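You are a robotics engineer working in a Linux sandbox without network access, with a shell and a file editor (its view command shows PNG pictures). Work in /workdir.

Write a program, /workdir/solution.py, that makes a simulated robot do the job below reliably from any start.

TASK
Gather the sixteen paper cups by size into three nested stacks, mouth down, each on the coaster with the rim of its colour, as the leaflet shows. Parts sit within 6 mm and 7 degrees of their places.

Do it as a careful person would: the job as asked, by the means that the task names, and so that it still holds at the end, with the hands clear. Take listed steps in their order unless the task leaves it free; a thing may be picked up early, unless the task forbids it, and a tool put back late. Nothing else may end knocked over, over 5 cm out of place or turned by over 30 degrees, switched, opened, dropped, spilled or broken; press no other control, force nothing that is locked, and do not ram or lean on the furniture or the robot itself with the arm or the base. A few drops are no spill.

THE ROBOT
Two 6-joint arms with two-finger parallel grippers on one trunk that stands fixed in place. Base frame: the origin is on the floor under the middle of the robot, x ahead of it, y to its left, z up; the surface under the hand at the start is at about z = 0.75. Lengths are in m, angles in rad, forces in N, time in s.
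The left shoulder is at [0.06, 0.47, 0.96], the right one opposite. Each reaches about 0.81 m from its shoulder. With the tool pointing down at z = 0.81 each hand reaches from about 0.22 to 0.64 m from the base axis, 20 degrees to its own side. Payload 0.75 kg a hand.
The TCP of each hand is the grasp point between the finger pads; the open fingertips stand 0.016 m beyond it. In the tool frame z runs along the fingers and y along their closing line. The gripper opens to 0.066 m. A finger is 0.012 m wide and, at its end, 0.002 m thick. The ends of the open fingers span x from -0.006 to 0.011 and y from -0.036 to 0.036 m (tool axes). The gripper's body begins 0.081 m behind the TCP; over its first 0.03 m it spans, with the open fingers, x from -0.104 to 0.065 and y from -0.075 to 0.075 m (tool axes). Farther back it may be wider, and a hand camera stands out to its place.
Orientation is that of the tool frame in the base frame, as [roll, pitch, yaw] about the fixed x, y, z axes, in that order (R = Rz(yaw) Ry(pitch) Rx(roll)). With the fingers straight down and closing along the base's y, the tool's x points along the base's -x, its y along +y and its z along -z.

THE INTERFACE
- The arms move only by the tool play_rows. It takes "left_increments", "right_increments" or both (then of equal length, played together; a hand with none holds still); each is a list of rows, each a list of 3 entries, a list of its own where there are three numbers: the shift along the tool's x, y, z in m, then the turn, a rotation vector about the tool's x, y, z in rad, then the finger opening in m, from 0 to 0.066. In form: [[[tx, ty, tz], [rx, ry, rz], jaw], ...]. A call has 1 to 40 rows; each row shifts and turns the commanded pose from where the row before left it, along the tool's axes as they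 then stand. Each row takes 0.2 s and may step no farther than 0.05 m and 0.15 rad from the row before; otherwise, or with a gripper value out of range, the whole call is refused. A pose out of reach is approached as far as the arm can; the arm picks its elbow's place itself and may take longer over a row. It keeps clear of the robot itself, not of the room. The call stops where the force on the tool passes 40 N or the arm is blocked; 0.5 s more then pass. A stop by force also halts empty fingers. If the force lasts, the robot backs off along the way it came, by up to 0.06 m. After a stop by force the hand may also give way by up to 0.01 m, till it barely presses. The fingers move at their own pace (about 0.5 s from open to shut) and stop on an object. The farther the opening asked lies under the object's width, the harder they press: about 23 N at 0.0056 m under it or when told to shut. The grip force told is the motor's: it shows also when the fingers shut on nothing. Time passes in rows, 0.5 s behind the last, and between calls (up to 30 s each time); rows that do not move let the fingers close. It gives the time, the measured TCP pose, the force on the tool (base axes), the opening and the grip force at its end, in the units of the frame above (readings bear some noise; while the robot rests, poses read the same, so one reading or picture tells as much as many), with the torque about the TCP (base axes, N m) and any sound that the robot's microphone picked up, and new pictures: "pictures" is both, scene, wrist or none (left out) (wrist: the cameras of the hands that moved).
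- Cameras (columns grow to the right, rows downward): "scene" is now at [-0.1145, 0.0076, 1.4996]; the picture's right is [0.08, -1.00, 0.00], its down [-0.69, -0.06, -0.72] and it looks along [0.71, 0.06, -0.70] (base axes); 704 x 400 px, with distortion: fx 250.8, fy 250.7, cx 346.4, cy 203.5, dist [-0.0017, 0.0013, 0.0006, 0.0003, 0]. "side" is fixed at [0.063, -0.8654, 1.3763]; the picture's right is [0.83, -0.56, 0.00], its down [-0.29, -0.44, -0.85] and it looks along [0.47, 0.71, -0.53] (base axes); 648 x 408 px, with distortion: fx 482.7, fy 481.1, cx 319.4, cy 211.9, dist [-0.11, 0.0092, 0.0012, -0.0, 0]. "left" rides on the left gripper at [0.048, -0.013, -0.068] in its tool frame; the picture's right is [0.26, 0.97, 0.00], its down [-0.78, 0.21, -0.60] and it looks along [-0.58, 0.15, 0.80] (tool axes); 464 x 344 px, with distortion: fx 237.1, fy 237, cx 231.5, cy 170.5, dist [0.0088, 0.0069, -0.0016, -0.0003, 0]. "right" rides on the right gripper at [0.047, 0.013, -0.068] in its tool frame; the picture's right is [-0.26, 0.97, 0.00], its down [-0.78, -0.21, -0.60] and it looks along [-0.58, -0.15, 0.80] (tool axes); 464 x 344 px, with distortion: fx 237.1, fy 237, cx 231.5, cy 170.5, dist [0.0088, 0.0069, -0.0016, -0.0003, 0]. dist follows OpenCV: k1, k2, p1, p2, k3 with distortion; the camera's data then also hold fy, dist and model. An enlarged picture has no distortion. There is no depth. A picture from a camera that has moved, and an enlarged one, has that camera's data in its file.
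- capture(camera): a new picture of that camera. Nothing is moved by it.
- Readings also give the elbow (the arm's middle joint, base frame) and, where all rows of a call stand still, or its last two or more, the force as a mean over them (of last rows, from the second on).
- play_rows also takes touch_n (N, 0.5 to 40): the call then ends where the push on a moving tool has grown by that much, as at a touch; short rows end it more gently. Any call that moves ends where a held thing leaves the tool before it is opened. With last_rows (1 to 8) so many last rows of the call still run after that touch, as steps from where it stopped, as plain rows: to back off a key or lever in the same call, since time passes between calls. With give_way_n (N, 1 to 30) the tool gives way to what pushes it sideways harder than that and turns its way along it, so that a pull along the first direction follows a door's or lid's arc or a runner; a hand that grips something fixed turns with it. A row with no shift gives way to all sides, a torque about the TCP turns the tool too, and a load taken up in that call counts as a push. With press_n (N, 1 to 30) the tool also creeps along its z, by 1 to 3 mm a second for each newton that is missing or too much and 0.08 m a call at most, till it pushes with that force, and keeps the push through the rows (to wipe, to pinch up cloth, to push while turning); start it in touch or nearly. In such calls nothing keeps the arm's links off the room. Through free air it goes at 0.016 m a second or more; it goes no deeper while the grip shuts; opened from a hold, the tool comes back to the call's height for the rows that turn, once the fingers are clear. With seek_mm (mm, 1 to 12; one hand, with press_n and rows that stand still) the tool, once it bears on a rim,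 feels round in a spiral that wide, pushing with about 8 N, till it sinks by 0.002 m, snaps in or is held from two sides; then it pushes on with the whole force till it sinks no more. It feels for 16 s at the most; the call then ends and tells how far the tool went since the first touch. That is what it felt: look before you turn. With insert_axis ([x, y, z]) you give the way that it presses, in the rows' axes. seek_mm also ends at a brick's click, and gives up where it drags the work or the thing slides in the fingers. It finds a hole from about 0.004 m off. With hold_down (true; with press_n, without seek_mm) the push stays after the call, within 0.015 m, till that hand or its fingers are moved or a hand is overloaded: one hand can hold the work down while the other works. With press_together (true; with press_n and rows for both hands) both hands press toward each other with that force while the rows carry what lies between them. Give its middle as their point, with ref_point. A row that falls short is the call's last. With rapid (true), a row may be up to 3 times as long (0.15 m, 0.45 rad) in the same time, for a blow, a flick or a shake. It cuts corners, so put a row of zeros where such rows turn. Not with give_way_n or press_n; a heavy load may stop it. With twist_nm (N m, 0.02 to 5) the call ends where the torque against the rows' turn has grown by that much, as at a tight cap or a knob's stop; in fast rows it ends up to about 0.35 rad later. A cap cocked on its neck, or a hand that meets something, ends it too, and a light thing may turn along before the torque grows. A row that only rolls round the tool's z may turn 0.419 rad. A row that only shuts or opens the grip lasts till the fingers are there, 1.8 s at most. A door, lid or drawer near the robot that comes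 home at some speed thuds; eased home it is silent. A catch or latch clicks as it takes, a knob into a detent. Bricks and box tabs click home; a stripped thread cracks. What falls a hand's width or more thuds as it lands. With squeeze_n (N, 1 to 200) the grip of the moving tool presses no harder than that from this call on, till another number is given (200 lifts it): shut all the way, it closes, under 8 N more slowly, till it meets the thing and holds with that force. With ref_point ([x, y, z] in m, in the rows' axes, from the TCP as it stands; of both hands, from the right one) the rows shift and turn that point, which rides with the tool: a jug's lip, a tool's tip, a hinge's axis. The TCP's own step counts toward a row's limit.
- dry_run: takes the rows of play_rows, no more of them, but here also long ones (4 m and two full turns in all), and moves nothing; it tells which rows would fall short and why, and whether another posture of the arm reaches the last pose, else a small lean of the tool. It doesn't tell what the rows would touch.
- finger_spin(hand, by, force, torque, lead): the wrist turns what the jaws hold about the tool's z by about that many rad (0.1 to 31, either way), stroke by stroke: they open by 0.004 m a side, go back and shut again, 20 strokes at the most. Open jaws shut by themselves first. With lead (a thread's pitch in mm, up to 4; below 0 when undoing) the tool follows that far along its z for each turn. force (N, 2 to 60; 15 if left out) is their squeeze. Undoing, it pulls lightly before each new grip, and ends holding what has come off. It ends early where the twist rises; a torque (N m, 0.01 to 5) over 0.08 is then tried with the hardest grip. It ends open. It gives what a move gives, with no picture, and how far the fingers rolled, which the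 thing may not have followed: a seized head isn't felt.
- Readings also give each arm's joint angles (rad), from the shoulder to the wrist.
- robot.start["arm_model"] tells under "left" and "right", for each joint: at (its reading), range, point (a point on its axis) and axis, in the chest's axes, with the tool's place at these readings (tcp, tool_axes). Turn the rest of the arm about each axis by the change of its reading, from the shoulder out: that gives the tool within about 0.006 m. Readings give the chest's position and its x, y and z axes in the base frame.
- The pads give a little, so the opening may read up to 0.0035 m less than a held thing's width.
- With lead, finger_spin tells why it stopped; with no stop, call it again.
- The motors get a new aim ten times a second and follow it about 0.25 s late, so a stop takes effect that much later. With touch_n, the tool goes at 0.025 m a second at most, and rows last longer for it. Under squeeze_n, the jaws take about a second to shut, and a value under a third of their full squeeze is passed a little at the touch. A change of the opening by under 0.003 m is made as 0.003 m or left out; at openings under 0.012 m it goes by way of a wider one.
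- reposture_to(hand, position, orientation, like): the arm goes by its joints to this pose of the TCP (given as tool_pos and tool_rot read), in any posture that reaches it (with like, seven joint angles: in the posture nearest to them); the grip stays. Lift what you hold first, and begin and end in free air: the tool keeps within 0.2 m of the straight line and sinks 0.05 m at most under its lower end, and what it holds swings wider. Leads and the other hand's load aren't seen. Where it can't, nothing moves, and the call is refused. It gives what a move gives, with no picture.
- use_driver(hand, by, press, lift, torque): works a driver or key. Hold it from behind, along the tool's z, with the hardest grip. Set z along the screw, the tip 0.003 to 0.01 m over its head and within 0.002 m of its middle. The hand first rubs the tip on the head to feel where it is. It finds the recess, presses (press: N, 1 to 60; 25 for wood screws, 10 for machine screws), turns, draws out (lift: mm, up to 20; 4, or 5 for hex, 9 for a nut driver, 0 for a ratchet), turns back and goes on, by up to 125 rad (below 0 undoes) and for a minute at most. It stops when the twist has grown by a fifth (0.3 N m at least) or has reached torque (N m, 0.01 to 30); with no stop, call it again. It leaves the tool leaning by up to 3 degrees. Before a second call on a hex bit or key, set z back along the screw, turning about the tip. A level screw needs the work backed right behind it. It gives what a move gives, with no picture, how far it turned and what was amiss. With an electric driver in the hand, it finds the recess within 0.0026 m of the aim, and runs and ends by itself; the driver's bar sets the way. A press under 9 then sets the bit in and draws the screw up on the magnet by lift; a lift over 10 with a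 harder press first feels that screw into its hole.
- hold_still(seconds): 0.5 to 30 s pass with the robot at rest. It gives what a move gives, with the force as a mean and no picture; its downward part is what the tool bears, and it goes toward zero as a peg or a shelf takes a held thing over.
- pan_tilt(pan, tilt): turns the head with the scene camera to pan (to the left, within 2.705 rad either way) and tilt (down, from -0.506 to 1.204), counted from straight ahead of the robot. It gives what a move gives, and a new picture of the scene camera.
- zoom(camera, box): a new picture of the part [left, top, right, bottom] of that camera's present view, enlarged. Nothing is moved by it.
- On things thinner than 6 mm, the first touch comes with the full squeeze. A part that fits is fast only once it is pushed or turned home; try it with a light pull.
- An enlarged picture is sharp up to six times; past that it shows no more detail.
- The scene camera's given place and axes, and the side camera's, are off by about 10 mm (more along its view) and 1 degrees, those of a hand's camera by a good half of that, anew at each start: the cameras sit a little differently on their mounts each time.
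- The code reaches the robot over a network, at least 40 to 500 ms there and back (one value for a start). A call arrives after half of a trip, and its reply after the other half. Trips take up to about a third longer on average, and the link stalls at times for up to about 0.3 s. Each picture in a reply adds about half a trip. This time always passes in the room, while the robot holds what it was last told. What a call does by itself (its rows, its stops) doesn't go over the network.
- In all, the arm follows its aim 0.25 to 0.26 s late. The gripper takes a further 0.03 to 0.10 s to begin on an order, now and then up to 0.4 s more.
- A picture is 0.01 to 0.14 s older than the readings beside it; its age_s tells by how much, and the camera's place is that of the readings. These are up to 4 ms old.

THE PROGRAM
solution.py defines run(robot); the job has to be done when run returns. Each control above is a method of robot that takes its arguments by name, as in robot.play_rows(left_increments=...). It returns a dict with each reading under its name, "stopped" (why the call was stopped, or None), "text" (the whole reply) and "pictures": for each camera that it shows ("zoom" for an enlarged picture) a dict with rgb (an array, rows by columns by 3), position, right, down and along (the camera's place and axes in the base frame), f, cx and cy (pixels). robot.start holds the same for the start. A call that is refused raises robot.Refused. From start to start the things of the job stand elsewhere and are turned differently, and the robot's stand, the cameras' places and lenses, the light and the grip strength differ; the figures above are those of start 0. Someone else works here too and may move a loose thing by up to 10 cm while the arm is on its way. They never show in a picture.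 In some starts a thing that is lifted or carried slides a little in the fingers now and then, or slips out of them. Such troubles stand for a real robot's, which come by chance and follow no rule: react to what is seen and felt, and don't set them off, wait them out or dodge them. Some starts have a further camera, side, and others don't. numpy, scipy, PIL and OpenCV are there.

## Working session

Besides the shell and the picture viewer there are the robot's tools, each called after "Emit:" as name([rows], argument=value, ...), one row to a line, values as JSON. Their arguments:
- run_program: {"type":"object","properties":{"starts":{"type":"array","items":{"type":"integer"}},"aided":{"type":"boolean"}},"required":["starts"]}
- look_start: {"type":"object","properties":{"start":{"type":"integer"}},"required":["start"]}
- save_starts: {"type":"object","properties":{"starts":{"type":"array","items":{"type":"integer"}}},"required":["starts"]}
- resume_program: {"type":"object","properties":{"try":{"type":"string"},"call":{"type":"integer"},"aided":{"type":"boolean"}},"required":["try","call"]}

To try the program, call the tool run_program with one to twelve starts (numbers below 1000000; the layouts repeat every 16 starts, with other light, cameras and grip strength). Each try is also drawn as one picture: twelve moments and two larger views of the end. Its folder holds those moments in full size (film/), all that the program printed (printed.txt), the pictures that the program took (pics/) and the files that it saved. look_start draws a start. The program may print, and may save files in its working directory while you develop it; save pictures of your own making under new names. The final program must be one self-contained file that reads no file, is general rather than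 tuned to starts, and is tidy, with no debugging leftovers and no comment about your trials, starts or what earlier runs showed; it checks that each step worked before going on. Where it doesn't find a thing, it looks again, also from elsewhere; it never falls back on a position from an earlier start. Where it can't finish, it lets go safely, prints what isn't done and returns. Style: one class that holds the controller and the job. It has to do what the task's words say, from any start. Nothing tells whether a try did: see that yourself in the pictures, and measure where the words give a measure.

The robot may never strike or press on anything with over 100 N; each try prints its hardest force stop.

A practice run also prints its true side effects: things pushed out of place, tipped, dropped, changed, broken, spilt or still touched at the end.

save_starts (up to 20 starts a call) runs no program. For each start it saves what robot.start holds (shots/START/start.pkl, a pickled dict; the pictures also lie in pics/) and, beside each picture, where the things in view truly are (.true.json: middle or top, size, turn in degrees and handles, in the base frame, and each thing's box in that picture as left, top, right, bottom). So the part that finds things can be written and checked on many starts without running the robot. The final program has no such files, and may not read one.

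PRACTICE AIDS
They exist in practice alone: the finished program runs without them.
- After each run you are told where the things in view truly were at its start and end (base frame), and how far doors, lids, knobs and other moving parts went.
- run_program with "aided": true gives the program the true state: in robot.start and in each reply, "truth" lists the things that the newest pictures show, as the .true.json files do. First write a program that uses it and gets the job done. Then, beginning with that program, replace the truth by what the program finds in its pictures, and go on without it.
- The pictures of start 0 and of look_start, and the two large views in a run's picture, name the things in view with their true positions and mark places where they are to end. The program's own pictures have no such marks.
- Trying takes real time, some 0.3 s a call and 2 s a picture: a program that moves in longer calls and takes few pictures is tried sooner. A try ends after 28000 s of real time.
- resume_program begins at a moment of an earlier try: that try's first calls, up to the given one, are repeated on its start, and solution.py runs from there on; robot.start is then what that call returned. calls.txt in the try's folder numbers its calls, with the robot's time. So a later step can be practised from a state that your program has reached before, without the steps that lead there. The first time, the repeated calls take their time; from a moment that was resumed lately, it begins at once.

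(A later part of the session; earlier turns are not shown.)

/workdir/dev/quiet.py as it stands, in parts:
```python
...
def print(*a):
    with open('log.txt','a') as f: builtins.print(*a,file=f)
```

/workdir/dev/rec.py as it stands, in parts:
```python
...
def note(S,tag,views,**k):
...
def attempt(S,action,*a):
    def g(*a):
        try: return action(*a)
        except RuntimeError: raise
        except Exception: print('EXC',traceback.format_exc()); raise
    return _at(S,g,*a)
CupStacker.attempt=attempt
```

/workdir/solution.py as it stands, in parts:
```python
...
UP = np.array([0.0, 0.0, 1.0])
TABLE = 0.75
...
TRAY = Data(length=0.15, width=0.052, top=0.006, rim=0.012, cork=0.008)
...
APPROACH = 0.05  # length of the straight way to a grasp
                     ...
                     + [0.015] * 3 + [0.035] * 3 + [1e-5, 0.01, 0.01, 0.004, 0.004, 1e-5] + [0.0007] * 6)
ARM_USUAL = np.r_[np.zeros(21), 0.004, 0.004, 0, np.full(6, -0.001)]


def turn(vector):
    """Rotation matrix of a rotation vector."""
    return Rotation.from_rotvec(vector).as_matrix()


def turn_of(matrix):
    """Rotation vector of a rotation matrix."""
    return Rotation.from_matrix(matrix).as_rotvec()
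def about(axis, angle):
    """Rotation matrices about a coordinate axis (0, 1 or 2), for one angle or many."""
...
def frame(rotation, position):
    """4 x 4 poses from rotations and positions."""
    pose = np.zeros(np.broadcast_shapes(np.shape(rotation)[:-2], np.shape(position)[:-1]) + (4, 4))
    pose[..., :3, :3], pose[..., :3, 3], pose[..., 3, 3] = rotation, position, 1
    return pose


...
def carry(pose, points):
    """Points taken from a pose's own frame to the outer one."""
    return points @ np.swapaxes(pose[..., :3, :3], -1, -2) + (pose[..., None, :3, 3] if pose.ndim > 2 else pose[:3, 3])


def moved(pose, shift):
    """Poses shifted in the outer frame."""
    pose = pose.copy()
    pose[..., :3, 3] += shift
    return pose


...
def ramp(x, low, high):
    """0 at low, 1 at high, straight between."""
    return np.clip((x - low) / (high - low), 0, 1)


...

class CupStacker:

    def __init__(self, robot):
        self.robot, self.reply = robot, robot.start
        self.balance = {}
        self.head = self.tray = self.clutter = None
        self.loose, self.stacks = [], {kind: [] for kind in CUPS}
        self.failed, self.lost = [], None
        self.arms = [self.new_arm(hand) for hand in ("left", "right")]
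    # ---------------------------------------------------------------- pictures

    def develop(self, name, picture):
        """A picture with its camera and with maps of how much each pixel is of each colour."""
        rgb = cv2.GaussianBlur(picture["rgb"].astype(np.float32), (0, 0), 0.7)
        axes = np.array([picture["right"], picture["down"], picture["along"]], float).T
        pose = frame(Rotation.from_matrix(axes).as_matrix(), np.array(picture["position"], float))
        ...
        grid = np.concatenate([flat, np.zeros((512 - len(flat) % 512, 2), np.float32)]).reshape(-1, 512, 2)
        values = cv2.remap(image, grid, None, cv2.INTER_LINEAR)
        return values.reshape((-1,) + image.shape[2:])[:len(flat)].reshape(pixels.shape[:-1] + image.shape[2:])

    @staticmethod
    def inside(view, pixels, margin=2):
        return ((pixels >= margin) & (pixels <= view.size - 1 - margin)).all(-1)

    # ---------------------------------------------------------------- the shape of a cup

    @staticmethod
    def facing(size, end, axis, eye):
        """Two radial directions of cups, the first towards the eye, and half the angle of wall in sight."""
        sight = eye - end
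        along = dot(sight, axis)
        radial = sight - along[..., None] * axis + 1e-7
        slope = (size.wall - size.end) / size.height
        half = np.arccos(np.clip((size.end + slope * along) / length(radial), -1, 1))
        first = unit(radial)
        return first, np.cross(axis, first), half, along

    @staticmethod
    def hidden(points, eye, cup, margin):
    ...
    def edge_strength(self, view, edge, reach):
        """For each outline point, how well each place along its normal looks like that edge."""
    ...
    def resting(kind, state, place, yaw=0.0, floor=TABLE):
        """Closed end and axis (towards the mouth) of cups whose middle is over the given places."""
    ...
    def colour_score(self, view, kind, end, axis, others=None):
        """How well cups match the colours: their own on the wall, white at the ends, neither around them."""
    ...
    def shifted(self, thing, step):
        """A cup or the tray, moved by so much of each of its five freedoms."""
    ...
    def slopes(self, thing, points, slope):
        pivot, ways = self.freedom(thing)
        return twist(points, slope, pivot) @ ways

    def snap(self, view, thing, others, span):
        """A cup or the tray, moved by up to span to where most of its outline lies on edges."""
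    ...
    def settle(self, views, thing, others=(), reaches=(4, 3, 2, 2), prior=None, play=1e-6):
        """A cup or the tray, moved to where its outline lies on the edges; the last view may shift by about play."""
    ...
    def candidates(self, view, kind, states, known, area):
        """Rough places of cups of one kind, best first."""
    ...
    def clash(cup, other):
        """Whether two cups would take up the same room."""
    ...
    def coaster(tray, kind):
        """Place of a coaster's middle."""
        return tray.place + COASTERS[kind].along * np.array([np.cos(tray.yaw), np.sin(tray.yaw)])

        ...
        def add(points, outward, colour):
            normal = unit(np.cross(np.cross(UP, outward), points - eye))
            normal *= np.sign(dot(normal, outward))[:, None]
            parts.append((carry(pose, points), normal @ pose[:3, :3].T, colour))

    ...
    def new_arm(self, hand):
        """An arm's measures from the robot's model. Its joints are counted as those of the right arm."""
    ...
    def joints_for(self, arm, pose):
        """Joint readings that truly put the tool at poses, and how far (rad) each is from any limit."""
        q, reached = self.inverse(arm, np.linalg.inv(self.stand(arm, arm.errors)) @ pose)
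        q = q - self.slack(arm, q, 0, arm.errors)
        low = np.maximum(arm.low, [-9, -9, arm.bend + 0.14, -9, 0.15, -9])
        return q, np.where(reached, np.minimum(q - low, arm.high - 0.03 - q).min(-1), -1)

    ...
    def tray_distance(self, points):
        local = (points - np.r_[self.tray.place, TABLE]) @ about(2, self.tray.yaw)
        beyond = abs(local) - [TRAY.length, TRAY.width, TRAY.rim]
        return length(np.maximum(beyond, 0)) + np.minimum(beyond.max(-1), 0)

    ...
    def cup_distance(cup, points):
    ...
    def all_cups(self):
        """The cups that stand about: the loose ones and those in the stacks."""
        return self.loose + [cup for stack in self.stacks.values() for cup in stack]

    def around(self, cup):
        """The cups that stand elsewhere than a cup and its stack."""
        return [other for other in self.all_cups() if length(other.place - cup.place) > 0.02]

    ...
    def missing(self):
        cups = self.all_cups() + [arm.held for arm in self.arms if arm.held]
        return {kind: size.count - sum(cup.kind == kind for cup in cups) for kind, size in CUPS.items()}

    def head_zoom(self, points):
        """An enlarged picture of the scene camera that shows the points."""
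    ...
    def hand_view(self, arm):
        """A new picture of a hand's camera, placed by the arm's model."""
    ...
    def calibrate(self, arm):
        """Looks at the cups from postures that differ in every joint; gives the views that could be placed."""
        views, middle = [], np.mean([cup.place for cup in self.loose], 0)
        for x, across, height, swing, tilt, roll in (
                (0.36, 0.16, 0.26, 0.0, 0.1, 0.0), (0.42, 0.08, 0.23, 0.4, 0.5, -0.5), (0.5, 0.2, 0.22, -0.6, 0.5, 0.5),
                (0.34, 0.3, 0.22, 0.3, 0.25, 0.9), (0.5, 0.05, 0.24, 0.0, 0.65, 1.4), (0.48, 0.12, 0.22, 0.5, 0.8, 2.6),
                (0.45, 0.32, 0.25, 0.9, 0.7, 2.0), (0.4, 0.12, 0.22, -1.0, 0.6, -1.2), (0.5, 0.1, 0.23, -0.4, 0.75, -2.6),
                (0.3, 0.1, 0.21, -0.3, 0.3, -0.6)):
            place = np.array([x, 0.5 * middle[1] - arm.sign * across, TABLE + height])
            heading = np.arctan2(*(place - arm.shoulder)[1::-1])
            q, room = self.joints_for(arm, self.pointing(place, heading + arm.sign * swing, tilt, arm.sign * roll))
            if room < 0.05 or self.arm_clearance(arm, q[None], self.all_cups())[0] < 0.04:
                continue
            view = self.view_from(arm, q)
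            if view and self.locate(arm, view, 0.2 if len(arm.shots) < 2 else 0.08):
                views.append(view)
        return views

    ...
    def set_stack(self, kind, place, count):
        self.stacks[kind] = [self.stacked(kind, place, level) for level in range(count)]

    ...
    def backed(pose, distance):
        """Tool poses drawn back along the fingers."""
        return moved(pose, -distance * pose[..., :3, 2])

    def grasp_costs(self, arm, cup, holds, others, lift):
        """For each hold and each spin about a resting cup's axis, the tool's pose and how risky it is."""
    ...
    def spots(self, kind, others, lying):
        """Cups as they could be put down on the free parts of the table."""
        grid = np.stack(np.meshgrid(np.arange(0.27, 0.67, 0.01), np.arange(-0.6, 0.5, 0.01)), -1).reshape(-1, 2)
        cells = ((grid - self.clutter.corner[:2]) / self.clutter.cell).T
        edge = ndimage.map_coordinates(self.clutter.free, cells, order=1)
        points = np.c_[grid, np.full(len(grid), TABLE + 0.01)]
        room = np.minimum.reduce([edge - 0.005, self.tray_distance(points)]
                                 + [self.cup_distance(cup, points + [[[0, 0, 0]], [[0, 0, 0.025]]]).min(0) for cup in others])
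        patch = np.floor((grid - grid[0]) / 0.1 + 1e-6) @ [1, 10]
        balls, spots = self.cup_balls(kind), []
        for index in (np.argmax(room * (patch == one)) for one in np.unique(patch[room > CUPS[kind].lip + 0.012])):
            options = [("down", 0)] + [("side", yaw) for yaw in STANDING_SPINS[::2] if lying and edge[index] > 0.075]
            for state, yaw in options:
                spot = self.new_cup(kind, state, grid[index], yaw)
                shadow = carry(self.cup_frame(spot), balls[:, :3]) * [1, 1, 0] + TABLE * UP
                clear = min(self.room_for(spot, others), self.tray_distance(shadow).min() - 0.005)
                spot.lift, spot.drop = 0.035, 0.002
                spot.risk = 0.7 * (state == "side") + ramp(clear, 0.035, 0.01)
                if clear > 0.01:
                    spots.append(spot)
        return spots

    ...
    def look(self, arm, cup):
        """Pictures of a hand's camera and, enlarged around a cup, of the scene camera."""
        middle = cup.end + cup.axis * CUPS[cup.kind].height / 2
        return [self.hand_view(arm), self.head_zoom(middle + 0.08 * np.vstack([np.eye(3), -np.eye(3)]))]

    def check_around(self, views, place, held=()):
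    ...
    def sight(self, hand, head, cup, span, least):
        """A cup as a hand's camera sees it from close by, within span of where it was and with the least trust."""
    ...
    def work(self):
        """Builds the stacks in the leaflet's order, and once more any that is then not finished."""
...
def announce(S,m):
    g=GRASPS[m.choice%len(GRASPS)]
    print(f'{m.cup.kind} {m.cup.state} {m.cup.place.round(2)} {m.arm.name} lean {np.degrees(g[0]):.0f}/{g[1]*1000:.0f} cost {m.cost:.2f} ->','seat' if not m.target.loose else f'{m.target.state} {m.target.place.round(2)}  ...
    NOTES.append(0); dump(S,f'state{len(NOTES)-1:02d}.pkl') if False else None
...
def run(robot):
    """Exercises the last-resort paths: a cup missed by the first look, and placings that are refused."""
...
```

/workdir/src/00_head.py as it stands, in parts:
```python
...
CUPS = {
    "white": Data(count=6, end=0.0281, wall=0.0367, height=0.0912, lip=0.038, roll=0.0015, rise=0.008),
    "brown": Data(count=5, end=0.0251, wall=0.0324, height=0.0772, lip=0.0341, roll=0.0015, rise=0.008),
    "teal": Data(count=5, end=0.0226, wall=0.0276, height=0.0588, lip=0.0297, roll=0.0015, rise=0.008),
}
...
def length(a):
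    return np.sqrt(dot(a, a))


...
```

```bash
cd /workdir; ls runs | tail -5; cat dev/brief.sh; for r in 023_start1000 023_start43; do echo == $r; grep -v "^   #" runs/$r/log.txt | cut -c1-170 | head -70; done; awk 'length>120 {print FILENAME": "FNR": "length}' src/*.py
```

```text
022_start1057
022_start1068
022_start1074
023_start1000
023_start43
grep -v "^   #.*\(held\|sight\|stack d\)" runs/$1/log.txt | grep -v "down.*-> seat" | grep -v "injected slip\|prepared\|END\| end$\|> peek" | sed -E 's/ axis .* width/ w/; s/   #([0-9]+) t=[0-9]+ find info=missing/  F\1/; s/; the commanded pose.*//' | cut -c1-${2:-125}
== 023_start1000
  > search_tray
!! hiding [ 0.3698 -0.3835]
  > peek
  > peek
  > peek
  > peek
  > peek
  > peek
  > peek
prepared {'white': 0, 'brown': 0, 'teal': 0} [(10, 10), (9, 9)]
white down [ 0.61 -0.32] right lean -15/14 cost 0.28 -> seat
white down [ 0.37 -0.38] right lean -15/14 cost 0.54 -> seat
!! refused placing
  > destination
  < destination False down [ 0.66 -0.3 ]
  > shed
white down [0.48 0.13] left lean -30/14 cost 0.56 -> seat
white down [ 0.35 -0.38] right lean 30/14 cost 0.72 -> seat
white down [0.36 0.21] left lean -30/14 cost 0.75 -> seat
white side [ 0.36 -0.13] right lean 75/14 cost 1.61 -> seat
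!! refused placing
  > destination
  < destination False side [ 0.66 -0.3 ]
  > shed
white down [ 0.64 -0.02] right lean -45/14 cost 1.64 -> seat
white side [ 0.39 -0.11] right lean 75/14 cost 1.51 -> seat
brown down [0.34 0.1 ] right lean -15/14 cost 0.29 -> seat
brown down [ 0.49 -0.31] right lean 0/14 cost 0.38 -> seat
!! refused placing
  > destination
  < destination False down [ 0.62 -0.43]
  > shed
brown down [ 0.37 -0.14] right lean 0/14 cost 0.38 -> seat
brown down [0.59 0.24] left lean -15/14 cost 2.19 -> down [0.34 0.09] 0
brown down [0.34 0.09] right lean -15/14 cost 0.38 -> seat
brown side [ 0.62 -0.16] right lean -120/14 cost 4.17 -> side [ 0.37 -0.14] 300
!! refused placing
  > destination
  < destination False side [ 0.37 -0.14]
  > shed
brown side [ 0.35 -0.15] right lean -105/14 cost 3.69 -> side [ 0.36 -0.38] 210
brown side [ 0.36 -0.38] right lean -75/14 cost 1.06 -> seat
brown up [ 0.52 -0.42] right lean 135/14 cost 4.20 -> side [ 0.36 -0.13] 120
brown side [ 0.36 -0.13] right lean -75/14 cost 1.14 -> seat
!! refused placing
  > destination
  < destination False side [ 0.36 -0.42]
  > shed
brown side [ 0.5  -0.39] right lean 60/14 cost 1.16 -> seat
teal down [0.39 0.  ] right lean -15/14 cost 0.33 -> seat
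teal down [ 0.36 -0.26] right lean 0/14 cost 0.36 -> seat
teal down [ 0.73 -0.43] right lean -30/14 cost 0.62 -> seat
!! refused placing
  > destination
  < destination False down [ 0.66 -0.3 ]
  > shed
teal down [ 0.46 -0.35] right lean 0/14 cost 0.34 -> seat
teal down [0.47 0.24] left lean 0/14 cost 2.09 -> down [0.36 0.09] 0
teal down [0.36 0.09] right lean -15/14 cost 0.33 -> seat
teal side [0.63 0.14] left lean -120/7 cost 5.95 -> side [0.37 0.09] 90
!! refused placing
  > destination
  < destination False side [0.37 0.09]
  > shed
teal side [0.37 0.18] left lean -60/14 cost 2.80 -> down [0.36 0.09] 0
teal down [0.36 0.09] right lean -15/14 cost 0.33 -> seat
END {'white': (6, [-2.5, 0.9, 0.0]), 'brown': (5, [-1.8, 0.5, 0.0]), 'teal': (5, [0.4, 1.1, 0.0])} 1630 s
== 023_start43
  > search_tray
!! hiding [ 0.3406 -0.3209]
  > peek
  > peek
  > peek
  > peek
  > peek
  > peek
  > peek
prepared {'white': 0, 'brown': 0, 'teal': 0} [(10, 10), (8, 8)]
white down [0.46 0.24] left lean 0/14 cost 0.27 -> seat
white down [0.31 0.34] left lean 0/14 cost 0.47 -> seat
!! refused placing
  > destination
  < destination False down [0.47 0.24]
  > shed
white down [0.38 0.29] left lean 0/14 cost 0.43 -> seat
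white down [0.62 0.09] left lean -30/14 cost 0.97 -> seat
white down [ 0.34 -0.32] right lean -60/14 cost 1.88 -> seat
white down [ 0.63 -0.19] right lean -45/7 cost 2.33 -> seat
!! refused placing
  > destination
  < destination False down [ 0.37 -0.31]
  > shed
white side [ 0.34 -0.01] left lean 105/14 cost 3.74 -> side [0.37 0.31] 270
white side [0.37 0.31] left lean -60/14 cost 1.09 -> seat
white side [ 0.3  -0.33] right lean 120/14 cost 5.89 -> side [ 0.35 -0.29] 300
white side [ 0.35 -0.29] right lean -75/14 cost 1.77 -> seat
!! refused placing
  > destination
  < destination False side [ 0.32 -0.02]
  > shed
white side [ 0.36 -0.27] right lean 105/14 cost 4.44 -> side [ 0.32 -0.02] 150
white side [ 0.32 -0.02] right lean 75/14 cost 1.72 -> seat
brown down [ 0.46 -0.2 ] right lean -30/14 cost 0.61 -> seat
brown down [0.32 0.19] left lean 30/14 cost 0.97 -> seat
!! refused placing
  > destination
  < destination False down [ 0.32 -0.02]
  > shed
brown down [0.59 0.33] left lean -30/14 cost 0.99 -> seat
brown down [0.39 0.23] left lean 30/14 cost 0.94 -> seat
brown up [ 0.49 -0.31] right lean -135/14 cost 4.19 -> side [ 0.44 -0.28] 270
brown side [ 0.44 -0.28] right lean -60/14 cost 1.06 -> seat
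!! refused placing
  > destination
  < destination False down [ 0.56 -0.2 ]
  > shed
brown side [ 0.44 -0.31] right lean -105/14 cost 3.70 -> side [ 0.36 -0.31] 210
brown side [ 0.36 -0.31] right lean -60/14 cost 1.00 -> seat
brown side [ 0.6  -0.06] right lean -135/14 cost 5.84 -> side [ 0.44 -0.28] 270
brown side [ 0.44 -0.28] right lean -75/14 cost 1.15 -> seat
!! refused placing
  > destination
  < destination False side [ 0.36 -0.31]
  > shed
brown side [ 0.45 -0.3 ] right lean 75/14 cost 2.40 -> seat
teal down [ 0.63 -0.3 ] right lean -15/14 cost 0.29 -> seat
teal down [ 0.32 -0.14] right lean -15/14 cost 0.34 -> seat
teal down [0.33 0.09] right lean -30/14 cost 0.49 -> seat
!! refused placing
  > destination
  < destination False down [ 0.56 -0.2 ]
  > shed
teal down [ 0.42 -0.33] right lean -15/14 cost 0.48 -> seat
teal down [0.48 0.35] left lean 0/14 cost 2.05 -> down [0.33 0.  ] 0
teal down [0.33 0.  ] right lean -15/14 cost 0.31 -> seat
teal side [0.6  0.22] left lean -105/14 cost 4.65 -> side [0.33 0.  ] 120
!! refused placing
  > destination
src/10_pictures.py: 48: 121
src/10_pictures.py: 162: 134
src/20_find.py: 98: 132
src/20_find.py: 146: 128
src/20_find.py: 216: 123
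src/20_find.py: 242: 127
src/30_arm.py: 156: 126
src/40_room.py: 29: 128
src/40_room.py: 59: 121
src/40_room.py: 120: 125
src/40_room.py: 122: 126
src/40_room.py: 124: 123
src/50_survey.py: 49: 132
src/50_survey.py: 104: 121
src/50_survey.py: 147: 123
src/50_survey.py: 160: 134
src/50_survey.py: 229: 122
src/50_survey.py: 285: 130
src/50_survey.py: 286: 127
src/50_survey.py: 307: 127
src/50_survey.py: 310: 207
src/60_plan.py: 38: 126
src/60_plan.py: 51: 131
src/60_plan.py: 75: 126
src/60_plan.py: 166: 124
src/70_handle.py: 47: 125
src/70_handle.py: 100: 242
```

```bash
cd /workdir; mkdir -p dev/bak && cp -r src dev/bak/src_0420
cat > dev/wrap.py <<'EOF'
import glob,ast
R=[
('''        beige = (abs(green - blue - 0.32) < 0.11) & (abs(red - green - 0.07) < 0.08) & (red > 4.2) & (view.covered < 0.5)
''','''        beige = ((abs(green - blue - 0.32) < 0.11) & (abs(red - green - 0.07) < 0.08)
                 & (red > 4.2) & (view.covered < 0.5))
'''),
('''                if other.kind != "tray" and length(np.cross(other.end + other.axis * CUPS[other.kind].height / 2 - eye, way)) < reach:
''','''                if other.kind != "tray" and length(
                        np.cross(other.end + other.axis * CUPS[other.kind].height / 2 - eye, way)) < reach:
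'''),
('''        return pivot, np.c_[np.vstack([np.transpose(shifts), np.zeros((3, 3))]), np.vstack([np.zeros((3, 2)), np.transpose(turns)])]
''','''        return pivot, np.c_[np.vstack([np.transpose(shifts), np.zeros((3, 3))]),
                            np.vstack([np.zeros((3, 2)), np.transpose(turns)])]
'''),
]
src={f:open(f).read() for f in sorted(glob.glob('src/*.py'))}
for f,t in src.items():
    for i,l in enumerate(t.split('\n')):
        if len(l)>120 and 'self.note(' not in l: print(f,i+1); print(l)
EOF
python dev/wrap.py
```

```text
src/10_pictures.py 48
        beige = (abs(green - blue - 0.32) < 0.11) & (abs(red - green - 0.07) < 0.08) & (red > 4.2) & (view.covered < 0.5)
src/10_pictures.py 162
                if other.kind != "tray" and length(np.cross(other.end + other.axis * CUPS[other.kind].height / 2 - eye, way)) < reach:
src/20_find.py 98
        return pivot, np.c_[np.vstack([np.transpose(shifts), np.zeros((3, 3))]), np.vstack([np.zeros((3, 2)), np.transpose(turns)])]
src/20_find.py 146
            slopes = np.vstack([np.c_[self.slopes(thing, part.points, part.slope), -part.slope * last] for part, last in found])
src/20_find.py 216
            scores = np.array([self.colour_score(view, kind, *self.resting(kind, state, places, np.full(len(places), yaw)))
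src/20_find.py 242
        pool = [self.settle([view], self.snap(view, cup, known, 0.018), known, (3, 2, 2)) for kind in CUPS if missing[kind] > 0
src/30_arm.py 156
        spans = np.maximum.reduce([length(steps[:, :3]), 0.3 * length(steps[:, 3:]), 0.2 * abs(np.diff(path, axis=0)).max(1)])
src/40_room.py 29
            taken &= self.cup_distance(cup, ground + (cup.end[2] + cup.axis[2] * CUPS[cup.kind].height / 2 - TABLE) * UP) > 0.02
src/40_room.py 59
            distance = np.minimum(distance, np.minimum(2 * (points[..., 2] - TABLE) - radii, self.tray_distance(points)))
src/40_room.py 120
        for inward, height in product((0, 0.04), TABLE + np.array([0, 0.1, 0.13, 0.16, 0.19, 0.22, 0.25, 0.28, 0.32, 0.37])):
src/40_room.py 122
            path = np.vstack([np.linspace(a, b, int(abs(b - a).max() / 0.025) + 2)[1:] for a, b in zip(corners, corners[1:])])
src/40_room.py 124
            wanted = np.minimum(first + 0.3 * length(places - places[0]), last + 0.3 * length(places - places[-1])) - 0.003
src/50_survey.py 49
            return carry(frame(about(2, thing.yaw), np.r_[thing.place, TABLE]), box * [TRAY.length + 0.01, TRAY.width + 0.01, 0.02])
src/50_survey.py 104
        return share < 0.4 or (edges > 0.5 and length(np.r_[seen.end - cup.end, 0.05 * (seen.axis - cup.axis)]) < within)
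src/50_survey.py 147
                self.set_stack(kind, stack[-1].place + self.coaster(self.tray, kind) - self.coaster(old, kind), len(stack))
src/50_survey.py 160
                if cup.score > 0.55 and self.missing()[cup.kind] > 0 and not any(self.clash(cup, other) for other in self.all_cups()):
src/50_survey.py 229
                (0.45, 0.32, 0.25, 0.9, 0.7, 2.0), (0.4, 0.12, 0.22, -1.0, 0.6, -1.2), (0.5, 0.1, 0.23, -0.4, 0.75, -2.6),
src/50_survey.py 285
        lifted = [self.shifted(cup, np.r_[sight * (TABLE + height - cup.floor) / sight[2], 0, 0]) for height in (0, 0.008, 0.016)]
src/50_survey.py 286
        tries = [self.settle(views, self.snap(hand, one, others, 0.01), others, (8, 6, 4, 3, 2), play=0.001) for one in lifted]
src/50_survey.py 307
            surprise = 0.15 * ramp(length(top.place - place), 0.001, 0.008) + 0.03 * (abs(top.floor - stack[-1].floor) > 0.003)
src/60_plan.py 38
            q, room = self.joints_for(arm, np.stack([chosen, self.backed(chosen, APPROACH / 2), self.backed(chosen, APPROACH),
src/60_plan.py 51
                    + swing[reached] + 0.5 * (1 + chosen[:, 2, 2]) + 2 * abs(chosen[:, 2, 1]) + 0.08 * abs(q[0][:, [3, 5]]).sum(1))
src/60_plan.py 75
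                                 + [self.cup_distance(cup, points + [[[0, 0, 0]], [[0, 0, 0.025]]]).min(0) for cup in others])
src/60_plan.py 166
        costs = np.array([self.grasp_costs(arm, stop, hold[None], self.around(stop), stop.lift)[1].min() for stop in stops])
src/70_handle.py 47
        near, far = (self.settle([hand], self.snap(hand, cup, others, reach), others, prior=prior) for reach in (span, 0.02))
```

```bash
cd /workdir; cat > dev/wrap.py <<'EOF'
import glob
R=[
('''        beige = (abs(green - blue - 0.32) < 0.11) & (abs(red - green - 0.07) < 0.08) & (red > 4.2) & (view.covered < 0.5)
''','''        beige = (abs(green - blue - 0.32) < 0.11) & (abs(red - green - 0.07) < 0.08)
        beige &= (red > 4.2) & (view.covered < 0.5)
'''),
('''    # ---------------------------------------------------------------- the shape of a cup

''','''    # ---------------------------------------------------------------- the shape of a cup

    @staticmethod
    def middle(cup):
        return cup.end + cup.axis * CUPS[cup.kind].height / 2

'''),
('''                if other.kind != "tray" and length(np.cross(other.end + other.axis * CUPS[other.kind].height / 2 - eye, way)) < reach:
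''','''                if other.kind != "tray" and length(np.cross(self.middle(other) - eye, way)) < reach:
'''),
('''        return pivot, np.c_[np.vstack([np.transpose(shifts), np.zeros((3, 3))]), np.vstack([np.zeros((3, 2)), np.transpose(turns)])]
''','''        return pivot, np.block([[np.transpose(shifts), np.zeros((3, 2))], [np.zeros((3, 3)), np.transpose(turns)]])
'''),
('''            slopes = np.vstack([np.c_[self.slopes(thing, part.points, part.slope), -part.slope * last] for part, last in found])
''','''            slopes = np.vstack([np.c_[self.slopes(thing, part.points, part.slope), -part.slope * last]
                                for part, last in found])
'''),
('''            scores = np.array([self.colour_score(view, kind, *self.resting(kind, state, places, np.full(len(places), yaw)))
                               for yaw in yaws])
''','''            shapes = [self.resting(kind, state, places, np.full(len(places), yaw)) for yaw in yaws]
            scores = np.array([self.colour_score(view, kind, end, axis) for end, axis in shapes])
'''),
('''        pool = [self.settle([view], self.snap(view, cup, known, 0.018), known, (3, 2, 2)) for kind in CUPS if missing[kind] > 0
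                for cup in self.candidates(view, kind, states, known, area)]
''','''        pool = [self.settle([view], self.snap(view, cup, known, 0.018), known, (3, 2, 2))
                for kind in CUPS if missing[kind] > 0 for cup in self.candidates(view, kind, states, known, area)]
'''),
('''        spans = np.maximum.reduce([length(steps[:, :3]), 0.3 * length(steps[:, 3:]), 0.2 * abs(np.diff(path, axis=0)).max(1)])
''','''        spans = np.maximum.reduce([length(steps[:, :3]), 0.3 * length(steps[:, 3:]),
                                   0.2 * abs(np.diff(path, axis=0)).max(1)])
'''),
('''            taken &= self.cup_distance(cup, ground + (cup.end[2] + cup.axis[2] * CUPS[cup.kind].height / 2 - TABLE) * UP) > 0.02
''','''            taken &= self.cup_distance(cup, ground + (self.middle(cup)[2] - TABLE) * UP) > 0.02
'''),
('''            distance = np.minimum(distance, np.minimum(2 * (points[..., 2] - TABLE) - radii, self.tray_distance(points)))
''','''            distance = np.minimum.reduce([distance, 2 * (points[..., 2] - TABLE) - radii, self.tray_distance(points)])
'''),
('''        for inward, height in product((0, 0.04), TABLE + np.array([0, 0.1, 0.13, 0.16, 0.19, 0.22, 0.25, 0.28, 0.32, 0.37])):
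''','''        heights = TABLE + np.array([0, 0.1, 0.13, 0.16, 0.19, 0.22, 0.25, 0.28, 0.32, 0.37])
        for inward, height in product((0, 0.04), heights):
'''),
('''            path = np.vstack([np.linspace(a, b, int(abs(b - a).max() / 0.025) + 2)[1:] for a, b in zip(corners, corners[1:])])
''','''            path = np.vstack([np.linspace(a, b, int(abs(b - a).max() / 0.025) + 2)[1:]
                              for a, b in zip(corners, corners[1:])])
'''),
('''            wanted = np.minimum(first + 0.3 * length(places - places[0]), last + 0.3 * length(places - places[-1])) - 0.003
''','''            wanted = np.minimum(first + 0.3 * length(places - places[0]),
                                last + 0.3 * length(places - places[-1])) - 0.003
'''),
('''            return carry(frame(about(2, thing.yaw), np.r_[thing.place, TABLE]), box * [TRAY.length + 0.01, TRAY.width + 0.01, 0.02])
''','''            return carry(frame(about(2, thing.yaw), np.r_[thing.place, TABLE]),
                         box * [TRAY.length + 0.01, TRAY.width + 0.01, 0.02])
'''),
('''        return share < 0.4 or (edges > 0.5 and length(np.r_[seen.end - cup.end, 0.05 * (seen.axis - cup.axis)]) < within)
''','''        change = length(np.r_[seen.end - cup.end, 0.05 * (seen.axis - cup.axis)])
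        return share < 0.4 or (edges > 0.5 and change < within)
'''),
('''                self.set_stack(kind, stack[-1].place + self.coaster(self.tray, kind) - self.coaster(old, kind), len(stack))
''','''                place = stack[-1].place + self.coaster(self.tray, kind) - self.coaster(old, kind)
                self.set_stack(kind, place, len(stack))
'''),
('''                if cup.score > 0.55 and self.missing()[cup.kind] > 0 and not any(self.clash(cup, other) for other in self.all_cups()):
''','''                free = not any(self.clash(cup, other) for other in self.all_cups())
                if free and cup.score > 0.55 and self.missing()[cup.kind] > 0:
'''),
('''        for x, across, height, swing, tilt, roll in (
                (0.36, 0.16, 0.26, 0.0, 0.1, 0.0), (0.42, 0.08, 0.23, 0.4, 0.5, -0.5), (0.5, 0.2, 0.22, -0.6, 0.5, 0.5),
                (0.34, 0.3, 0.22, 0.3, 0.25, 0.9), (0.5, 0.05, 0.24, 0.0, 0.65, 1.4), (0.48, 0.12, 0.22, 0.5, 0.8, 2.6),
                (0.45, 0.32, 0.25, 0.9, 0.7, 2.0), (0.4, 0.12, 0.22, -1.0, 0.6, -1.2), (0.5, 0.1, 0.23, -0.4, 0.75, -2.6),
                (0.3, 0.1, 0.21, -0.3, 0.3, -0.6)):
''','''        for x, across, height, swing, tilt, roll in POSTURES:
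'''),
('''ARM_USUAL = np.r_[np.zeros(21), 0.004, 0.004, 0, np.full(6, -0.001)]
''','''ARM_USUAL = np.r_[np.zeros(21), 0.004, 0.004, 0, np.full(6, -0.001)]

# Postures from which a hand looks at the cups to learn these: the tool's place (ahead, to the arm's
# own side, over the table), and how far it is swung, tilted and rolled.
POSTURES = (
    (0.36, 0.16, 0.26, 0.0, 0.1, 0.0), (0.42, 0.08, 0.23, 0.4, 0.5, -0.5), (0.5, 0.2, 0.22, -0.6, 0.5, 0.5),
    (0.34, 0.3, 0.22, 0.3, 0.25, 0.9), (0.5, 0.05, 0.24, 0.0, 0.65, 1.4), (0.48, 0.12, 0.22, 0.5, 0.8, 2.6),
    (0.45, 0.32, 0.25, 0.9, 0.7, 2.0), (0.4, 0.12, 0.22, -1.0, 0.6, -1.2), (0.5, 0.1, 0.23, -0.4, 0.75, -2.6),
    (0.3, 0.1, 0.21, -0.3, 0.3, -0.6))
'''),
('''        lifted = [self.shifted(cup, np.r_[sight * (TABLE + height - cup.floor) / sight[2], 0, 0]) for height in (0, 0.008, 0.016)]
''','''        lifted = [self.shifted(cup, np.r_[sight * (TABLE + height - cup.floor) / sight[2], 0, 0])
                  for height in (0, 0.008, 0.016)]
'''),
('''        tries = [self.settle(views, self.snap(hand, one, others, 0.01), others, (8, 6, 4, 3, 2), play=0.001) for one in lifted]
''','''        tries = [self.settle(views, self.snap(hand, one, others, 0.01), others, (8, 6, 4, 3, 2), play=0.001)
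                 for one in lifted]
'''),
('''            surprise = 0.15 * ramp(length(top.place - place), 0.001, 0.008) + 0.03 * (abs(top.floor - stack[-1].floor) > 0.003)
''','''            surprise = (0.15 * ramp(length(top.place - place), 0.001, 0.008)
                        + 0.03 * (abs(top.floor - stack[-1].floor) > 0.003))
'''),
('''            q, room = self.joints_for(arm, np.stack([chosen, self.backed(chosen, APPROACH / 2), self.backed(chosen, APPROACH),
                                                     moved(chosen, lift / 2 * UP), moved(chosen, lift * UP)]))
''','''            q, room = self.joints_for(arm, np.stack([
                chosen, self.backed(chosen, APPROACH / 2), self.backed(chosen, APPROACH),
                moved(chosen, lift / 2 * UP), moved(chosen, lift * UP)]))
'''),
('''                    + swing[reached] + 0.5 * (1 + chosen[:, 2, 2]) + 2 * abs(chosen[:, 2, 1]) + 0.08 * abs(q[0][:, [3, 5]]).sum(1))
''','''                    + swing[reached] + 0.5 * (1 + chosen[:, 2, 2]) + 2 * abs(chosen[:, 2, 1])
                    + 0.08 * abs(q[0][:, [3, 5]]).sum(1))
'''),
('''        room = np.minimum.reduce([edge - 0.005, self.tray_distance(points)]
                                 + [self.cup_distance(cup, points + [[[0, 0, 0]], [[0, 0, 0.025]]]).min(0) for cup in others])
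''','''        levels = np.stack([points, points + 0.025 * UP])
        room = np.minimum.reduce([edge - 0.005, self.tray_distance(points)]
                                 + [self.cup_distance(cup, levels).min(0) for cup in others])
'''),
('''        costs = np.array([self.grasp_costs(arm, stop, hold[None], self.around(stop), stop.lift)[1].min() for stop in stops])
''','''        costs = np.array([self.grasp_costs(arm, stop, hold[None], self.around(stop), stop.lift)[1].min()
                          for stop in stops])
'''),
('''        near, far = (self.settle([hand], self.snap(hand, cup, others, reach), others, prior=prior) for reach in (span, 0.02))
''','''        near, far = (self.settle([hand], self.snap(hand, cup, others, reach), others, prior=prior)
                     for reach in (span, 0.02))
'''),
('''        middle = cup.end + cup.axis * CUPS[cup.kind].height / 2
        return [self.hand_view(arm), self.head_zoom(middle + 0.08 * np.vstack([np.eye(3), -np.eye(3)]))]
''','''        return [self.hand_view(arm), self.head_zoom(self.middle(cup) + 0.08 * np.vstack([np.eye(3), -np.eye(3)]))]
'''),
('''        self.arms = [self.new_arm(hand) for hand in ("left", "right")]
''','''        self.arms = [self.new_arm(hand) for hand in ("left", "right")]

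'''),
('''class CupStacker:

''','''class CupStacker:
    """Finds the cups and the tray by their outlines, and carries one cup after another to its stack.

    A cup that lies or stands mouth up is turned by putting it down on the table on the way. Each step is
    checked in the pictures; after any that fails, the arms go aside and the table is looked over again.
    """

'''),
]
src={f:open(f).read() for f in sorted(glob.glob('src/*.py'))}
for a,b in R:
    hits=[f for f,t in src.items() if a in t]
    assert len(hits)==1 and src[hits[0]].count(a)==1,(a,hits)
    src[hits[0]]=src[hits[0]].replace(a,b)
for f,t in src.items(): open(f,'w').write(t)
EOF
python dev/wrap.py
cat > dev/final.sh <<'EOF'
cd /workdir
( cat src/*.py | grep -v "self\.note(\|self\.announce("; printf '\n\ndef run(robot):\n    CupStacker(robot).work()\n' ) > solution.py
EOF
bash dev/final.sh
cat > dev/lint.py <<'EOF'
import ast,re,builtins
t=open('solution.py').read(); tree=ast.parse(t)
for i,l in enumerate(t.split('\n')):
    if len(l)>120: print('long',i+1,len(l))
    if l!=l.rstrip(): print('trail',i+1)
names={n.id for n in ast.walk(tree) if isinstance(n,ast.Name) and isinstance(n.ctx,ast.Load)}
attrs={n.attr for n in ast.walk(tree) if isinstance(n,ast.Attribute) and isinstance(n.ctx,ast.Load)}
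top=set()
for n in tree.body:
    if isinstance(n,(ast.Import,ast.ImportFrom)): top|={(a.asname or a.name) for a in n.names}
    elif isinstance(n,ast.Assign): top|={x.id for t_ in n.targets for x in ast.walk(t_) if isinstance(x,ast.Name)}
    elif isinstance(n,(ast.FunctionDef,ast.ClassDef)): top.add(n.name)
print('unused top',top-names)
cls=[n for n in tree.body if isinstance(n,ast.ClassDef)][0]
meths=[m.name for m in cls.body if isinstance(m,ast.FunctionDef)]
print('dups',[m for m in set(meths) if meths.count(m)>1]); print('unused methods',set(meths)-attrs)
selfattrs={n.attr for n in ast.walk(tree) if isinstance(n,ast.Attribute) and isinstance(n.value,ast.Name) and n.value.id=='self' and isinstance(n.ctx,ast.Store)}
print('clash',selfattrs&set(meths))
print('undefined self.',{n.attr for n in ast.walk(tree) if isinstance(n,ast.Attribute) and isinstance(n.value,ast.Name) and n.value.id=='self'}-selfattrs-set(meths))
for f in [x for x in tree.body if isinstance(x,ast.FunctionDef)]+[m for m in cls.body if isinstance(m,ast.FunctionDef)]:
    st={n.id for n in ast.walk(f) if isinstance(n,ast.Name) and isinstance(n.ctx,ast.Store)}|{a.arg for n in ast.walk(f) if isinstance(n,ast.arguments) for a in n.args+[x for x in (n.vararg,n.kwarg) if x]}|{n.name for n in ast.walk(f) if isinstance(n,(ast.FunctionDef,ast.ExceptHandler)) and n is not f and n.name}
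    ld={n.id for n in ast.walk(f) if isinstance(n,ast.Name) and isinstance(n.ctx,ast.Load)}
    if st-ld-{'_'}: print('unused in',f.name,st-ld-{'_'})
    if ld-st-top-set(dir(builtins)): print('undefined in',f.name,ld-st-top-set(dir(builtins)))
    if st&top: print('shadows',f.name,st&top)
kw={k.arg for n in ast.walk(tree) if isinstance(n,ast.Call) and getattr(n.func,'id','')=='Data' for k in n.keywords if k.arg}
print('unused Data fields',kw-attrs)
EOF
python dev/lint.py; wc solution.py; tail -30 solution.py; grep -n "open(\|pickle\|truth\|import " solution.py
```

```text
long 218 121
long 332 134
long 497 132
long 545 128
long 615 123
long 641 127
long 871 126
long 944 128
long 974 121
long 1035 125
long 1037 126
long 1039 123
long 1096 132
long 1151 121
long 1194 123
long 1207 134
long 1276 122
long 1332 130
long 1333 127
long 1354 127
long 1450 126
long 1463 131
long 1487 126
long 1578 124
long 1627 125
unused top set()
dups []
unused methods {'__init__'}
clash set()
undefined self. set()
unused in match {'normals'}
shadows tray_outline {'run'}
unused in attempt {'self'}
unused Data fields {'sharp'}
  1857  12164 102370 solution.py
        for _ in range(STEPS):
            if self.attempt(self.step, kind, straightened) is False:
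                return

    def let_go(self, arm):
        """Puts down a cup that a hand still holds, and takes the arm aside."""
        self.park(arm)
        if arm.held:
            self.unload(arm, False)
        return True

    def work(self):
        """Builds the stacks in the leaflet's order, and once more any that is then not finished."""
        if not any(self.attempt(self.prepare, pan, tilt) for pan, tilt in HEAD_POSES):
            print("Not done: no cup is stacked.")
            return
        for kind in 2 * list(CUPS):
            if not self.done(kind):
                self.build(kind)
        for arm in self.arms:
            if not any(self.attempt(self.let_go, arm) for _ in range(6)):
                print(f"Not done: the {arm.name} hand is not clear.")
        for kind, size in CUPS.items():
            if not self.done(kind):
                print(f"Not done: the {kind} stack has {len(self.stacks[kind])} of {size.count} cups"
                      f"{' and is out of place' if self.stack_error(kind)[1] else ''}.")


def run(robot):
    CupStacker(robot).work()
2:from itertools import product
3:from types import SimpleNamespace as Data
5:import cv2
6:import numpy as np
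7:from scipy import ndimage
8:from scipy.spatial.transform import RotationTraceback (most recent call last):
  File "/workdir/dev/wrap.py", line 150, in <module>
    assert len(hits)==1 and src[hits[0]].count(a)==1,(a,hits)
           ^^^^^^^^^^^^^^^^^^^^^^^^^^^^^^^^^^^^^^^^^
AssertionError: ('class CupStacker:\n\n', [])
```

```bash
cd /workdir; python - <<'EOF'
t=open('dev/wrap.py').read()
t=t.replace("""('''class CupStacker:

''','''class""","""('''class CupStacker:
''','''class""").replace('''looked over again.
    """

''','''looked over again.
    """
''')
t=t.replace("]\nsrc={","""('''        pixels, normals, offsets, strength = self.edge_strength(view, edge, reach + 0.5)
''','''        offsets, strength = self.edge_strength(view, edge, reach + 0.5)
'''),
('''np.arange(len(pixels))
''','''np.arange(len(worth))
'''),
('''        return pixels, normals, offsets[4:-4], strength
''','''        return offsets[4:-4], strength
'''),
('''        _, _, offsets, strength = self''','''        offsets, strength = self'''),
('''            run = np.cross(UP, outward) * half
            points = outward * half + np.outer(np.linspace(-0.9, 0.9, int(length(run) / 0.006)), run)
''','''            along = np.cross(UP, outward) * half
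            points = outward * half + np.outer(np.linspace(-0.9, 0.9, int(length(along) / 0.006)), along)
'''),
('''    def attempt(self, action, *arguments):
''','''    @staticmethod
    def attempt(action, *arguments):
'''),
]
src={""")
open('dev/wrap.py','w').write(t)
EOF
python dev/wrap.py && bash dev/final.sh && python dev/lint.py; sed -i 's/return _at(S,g,\*a)/return _at(g,*a)/' dev/rec.py; sed -n 160,185p solution.py; grep -n "edge_strength" solution.py; diff -r dev/bak/src_0420 src | grep -c '^[<>]'
```

```text
unused top {'run'}
dups []
unused methods {'__init__'}
clash set()
undefined self. set()
unused Data fields {'sharp'}
def robust_step(jacobian, error, weight, scale, so_far, prior):
    """The step that best cancels the errors, with outliers discounted, and its covariance."""
    step, stiffness = np.zeros(len(so_far)), np.asarray(prior, float) ** -2
    for width in (2 * scale, scale, scale):
        trust = weight / (1 + ((error + jacobian @ step) / width) ** 2)
        spread = np.linalg.inv(jacobian.T @ (jacobian * trust[:, None]) + np.diag(stiffness))
        step = -spread @ (jacobian.T @ (trust * error) + stiffness * so_far)
    return step, spread


class CupStacker:
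    """Finds the cups and the tray by their outlines, and carries one cup after another to its stack.

    A cup that lies or stands mouth up is turned by putting it down on the table on the way. Each step is
    checked in the pictures; after any that fails, the arms go aside and the table is looked over again.
    """

    def __init__(self, robot):
        self.robot, self.reply = robot, robot.start
        self.balance = {}
        self.head = self.tray = self.clutter = None
        self.loose, self.stacks = [], {kind: [] for kind in CUPS}
        self.failed, self.lost = [], None
        self.arms = [self.new_arm(hand) for hand in ("left", "right")]

    # ---------------------------------------------------------------- pictures
357:    def edge_strength(self, view, edge, reach):
383:        offsets, strength = self.edge_strength(view, edge, reach + 0.5)
400:        offsets, strength = self.edge_strength(view, edge, min(np.ceil(abs(shifts).max()) + 1, 70))
114
```

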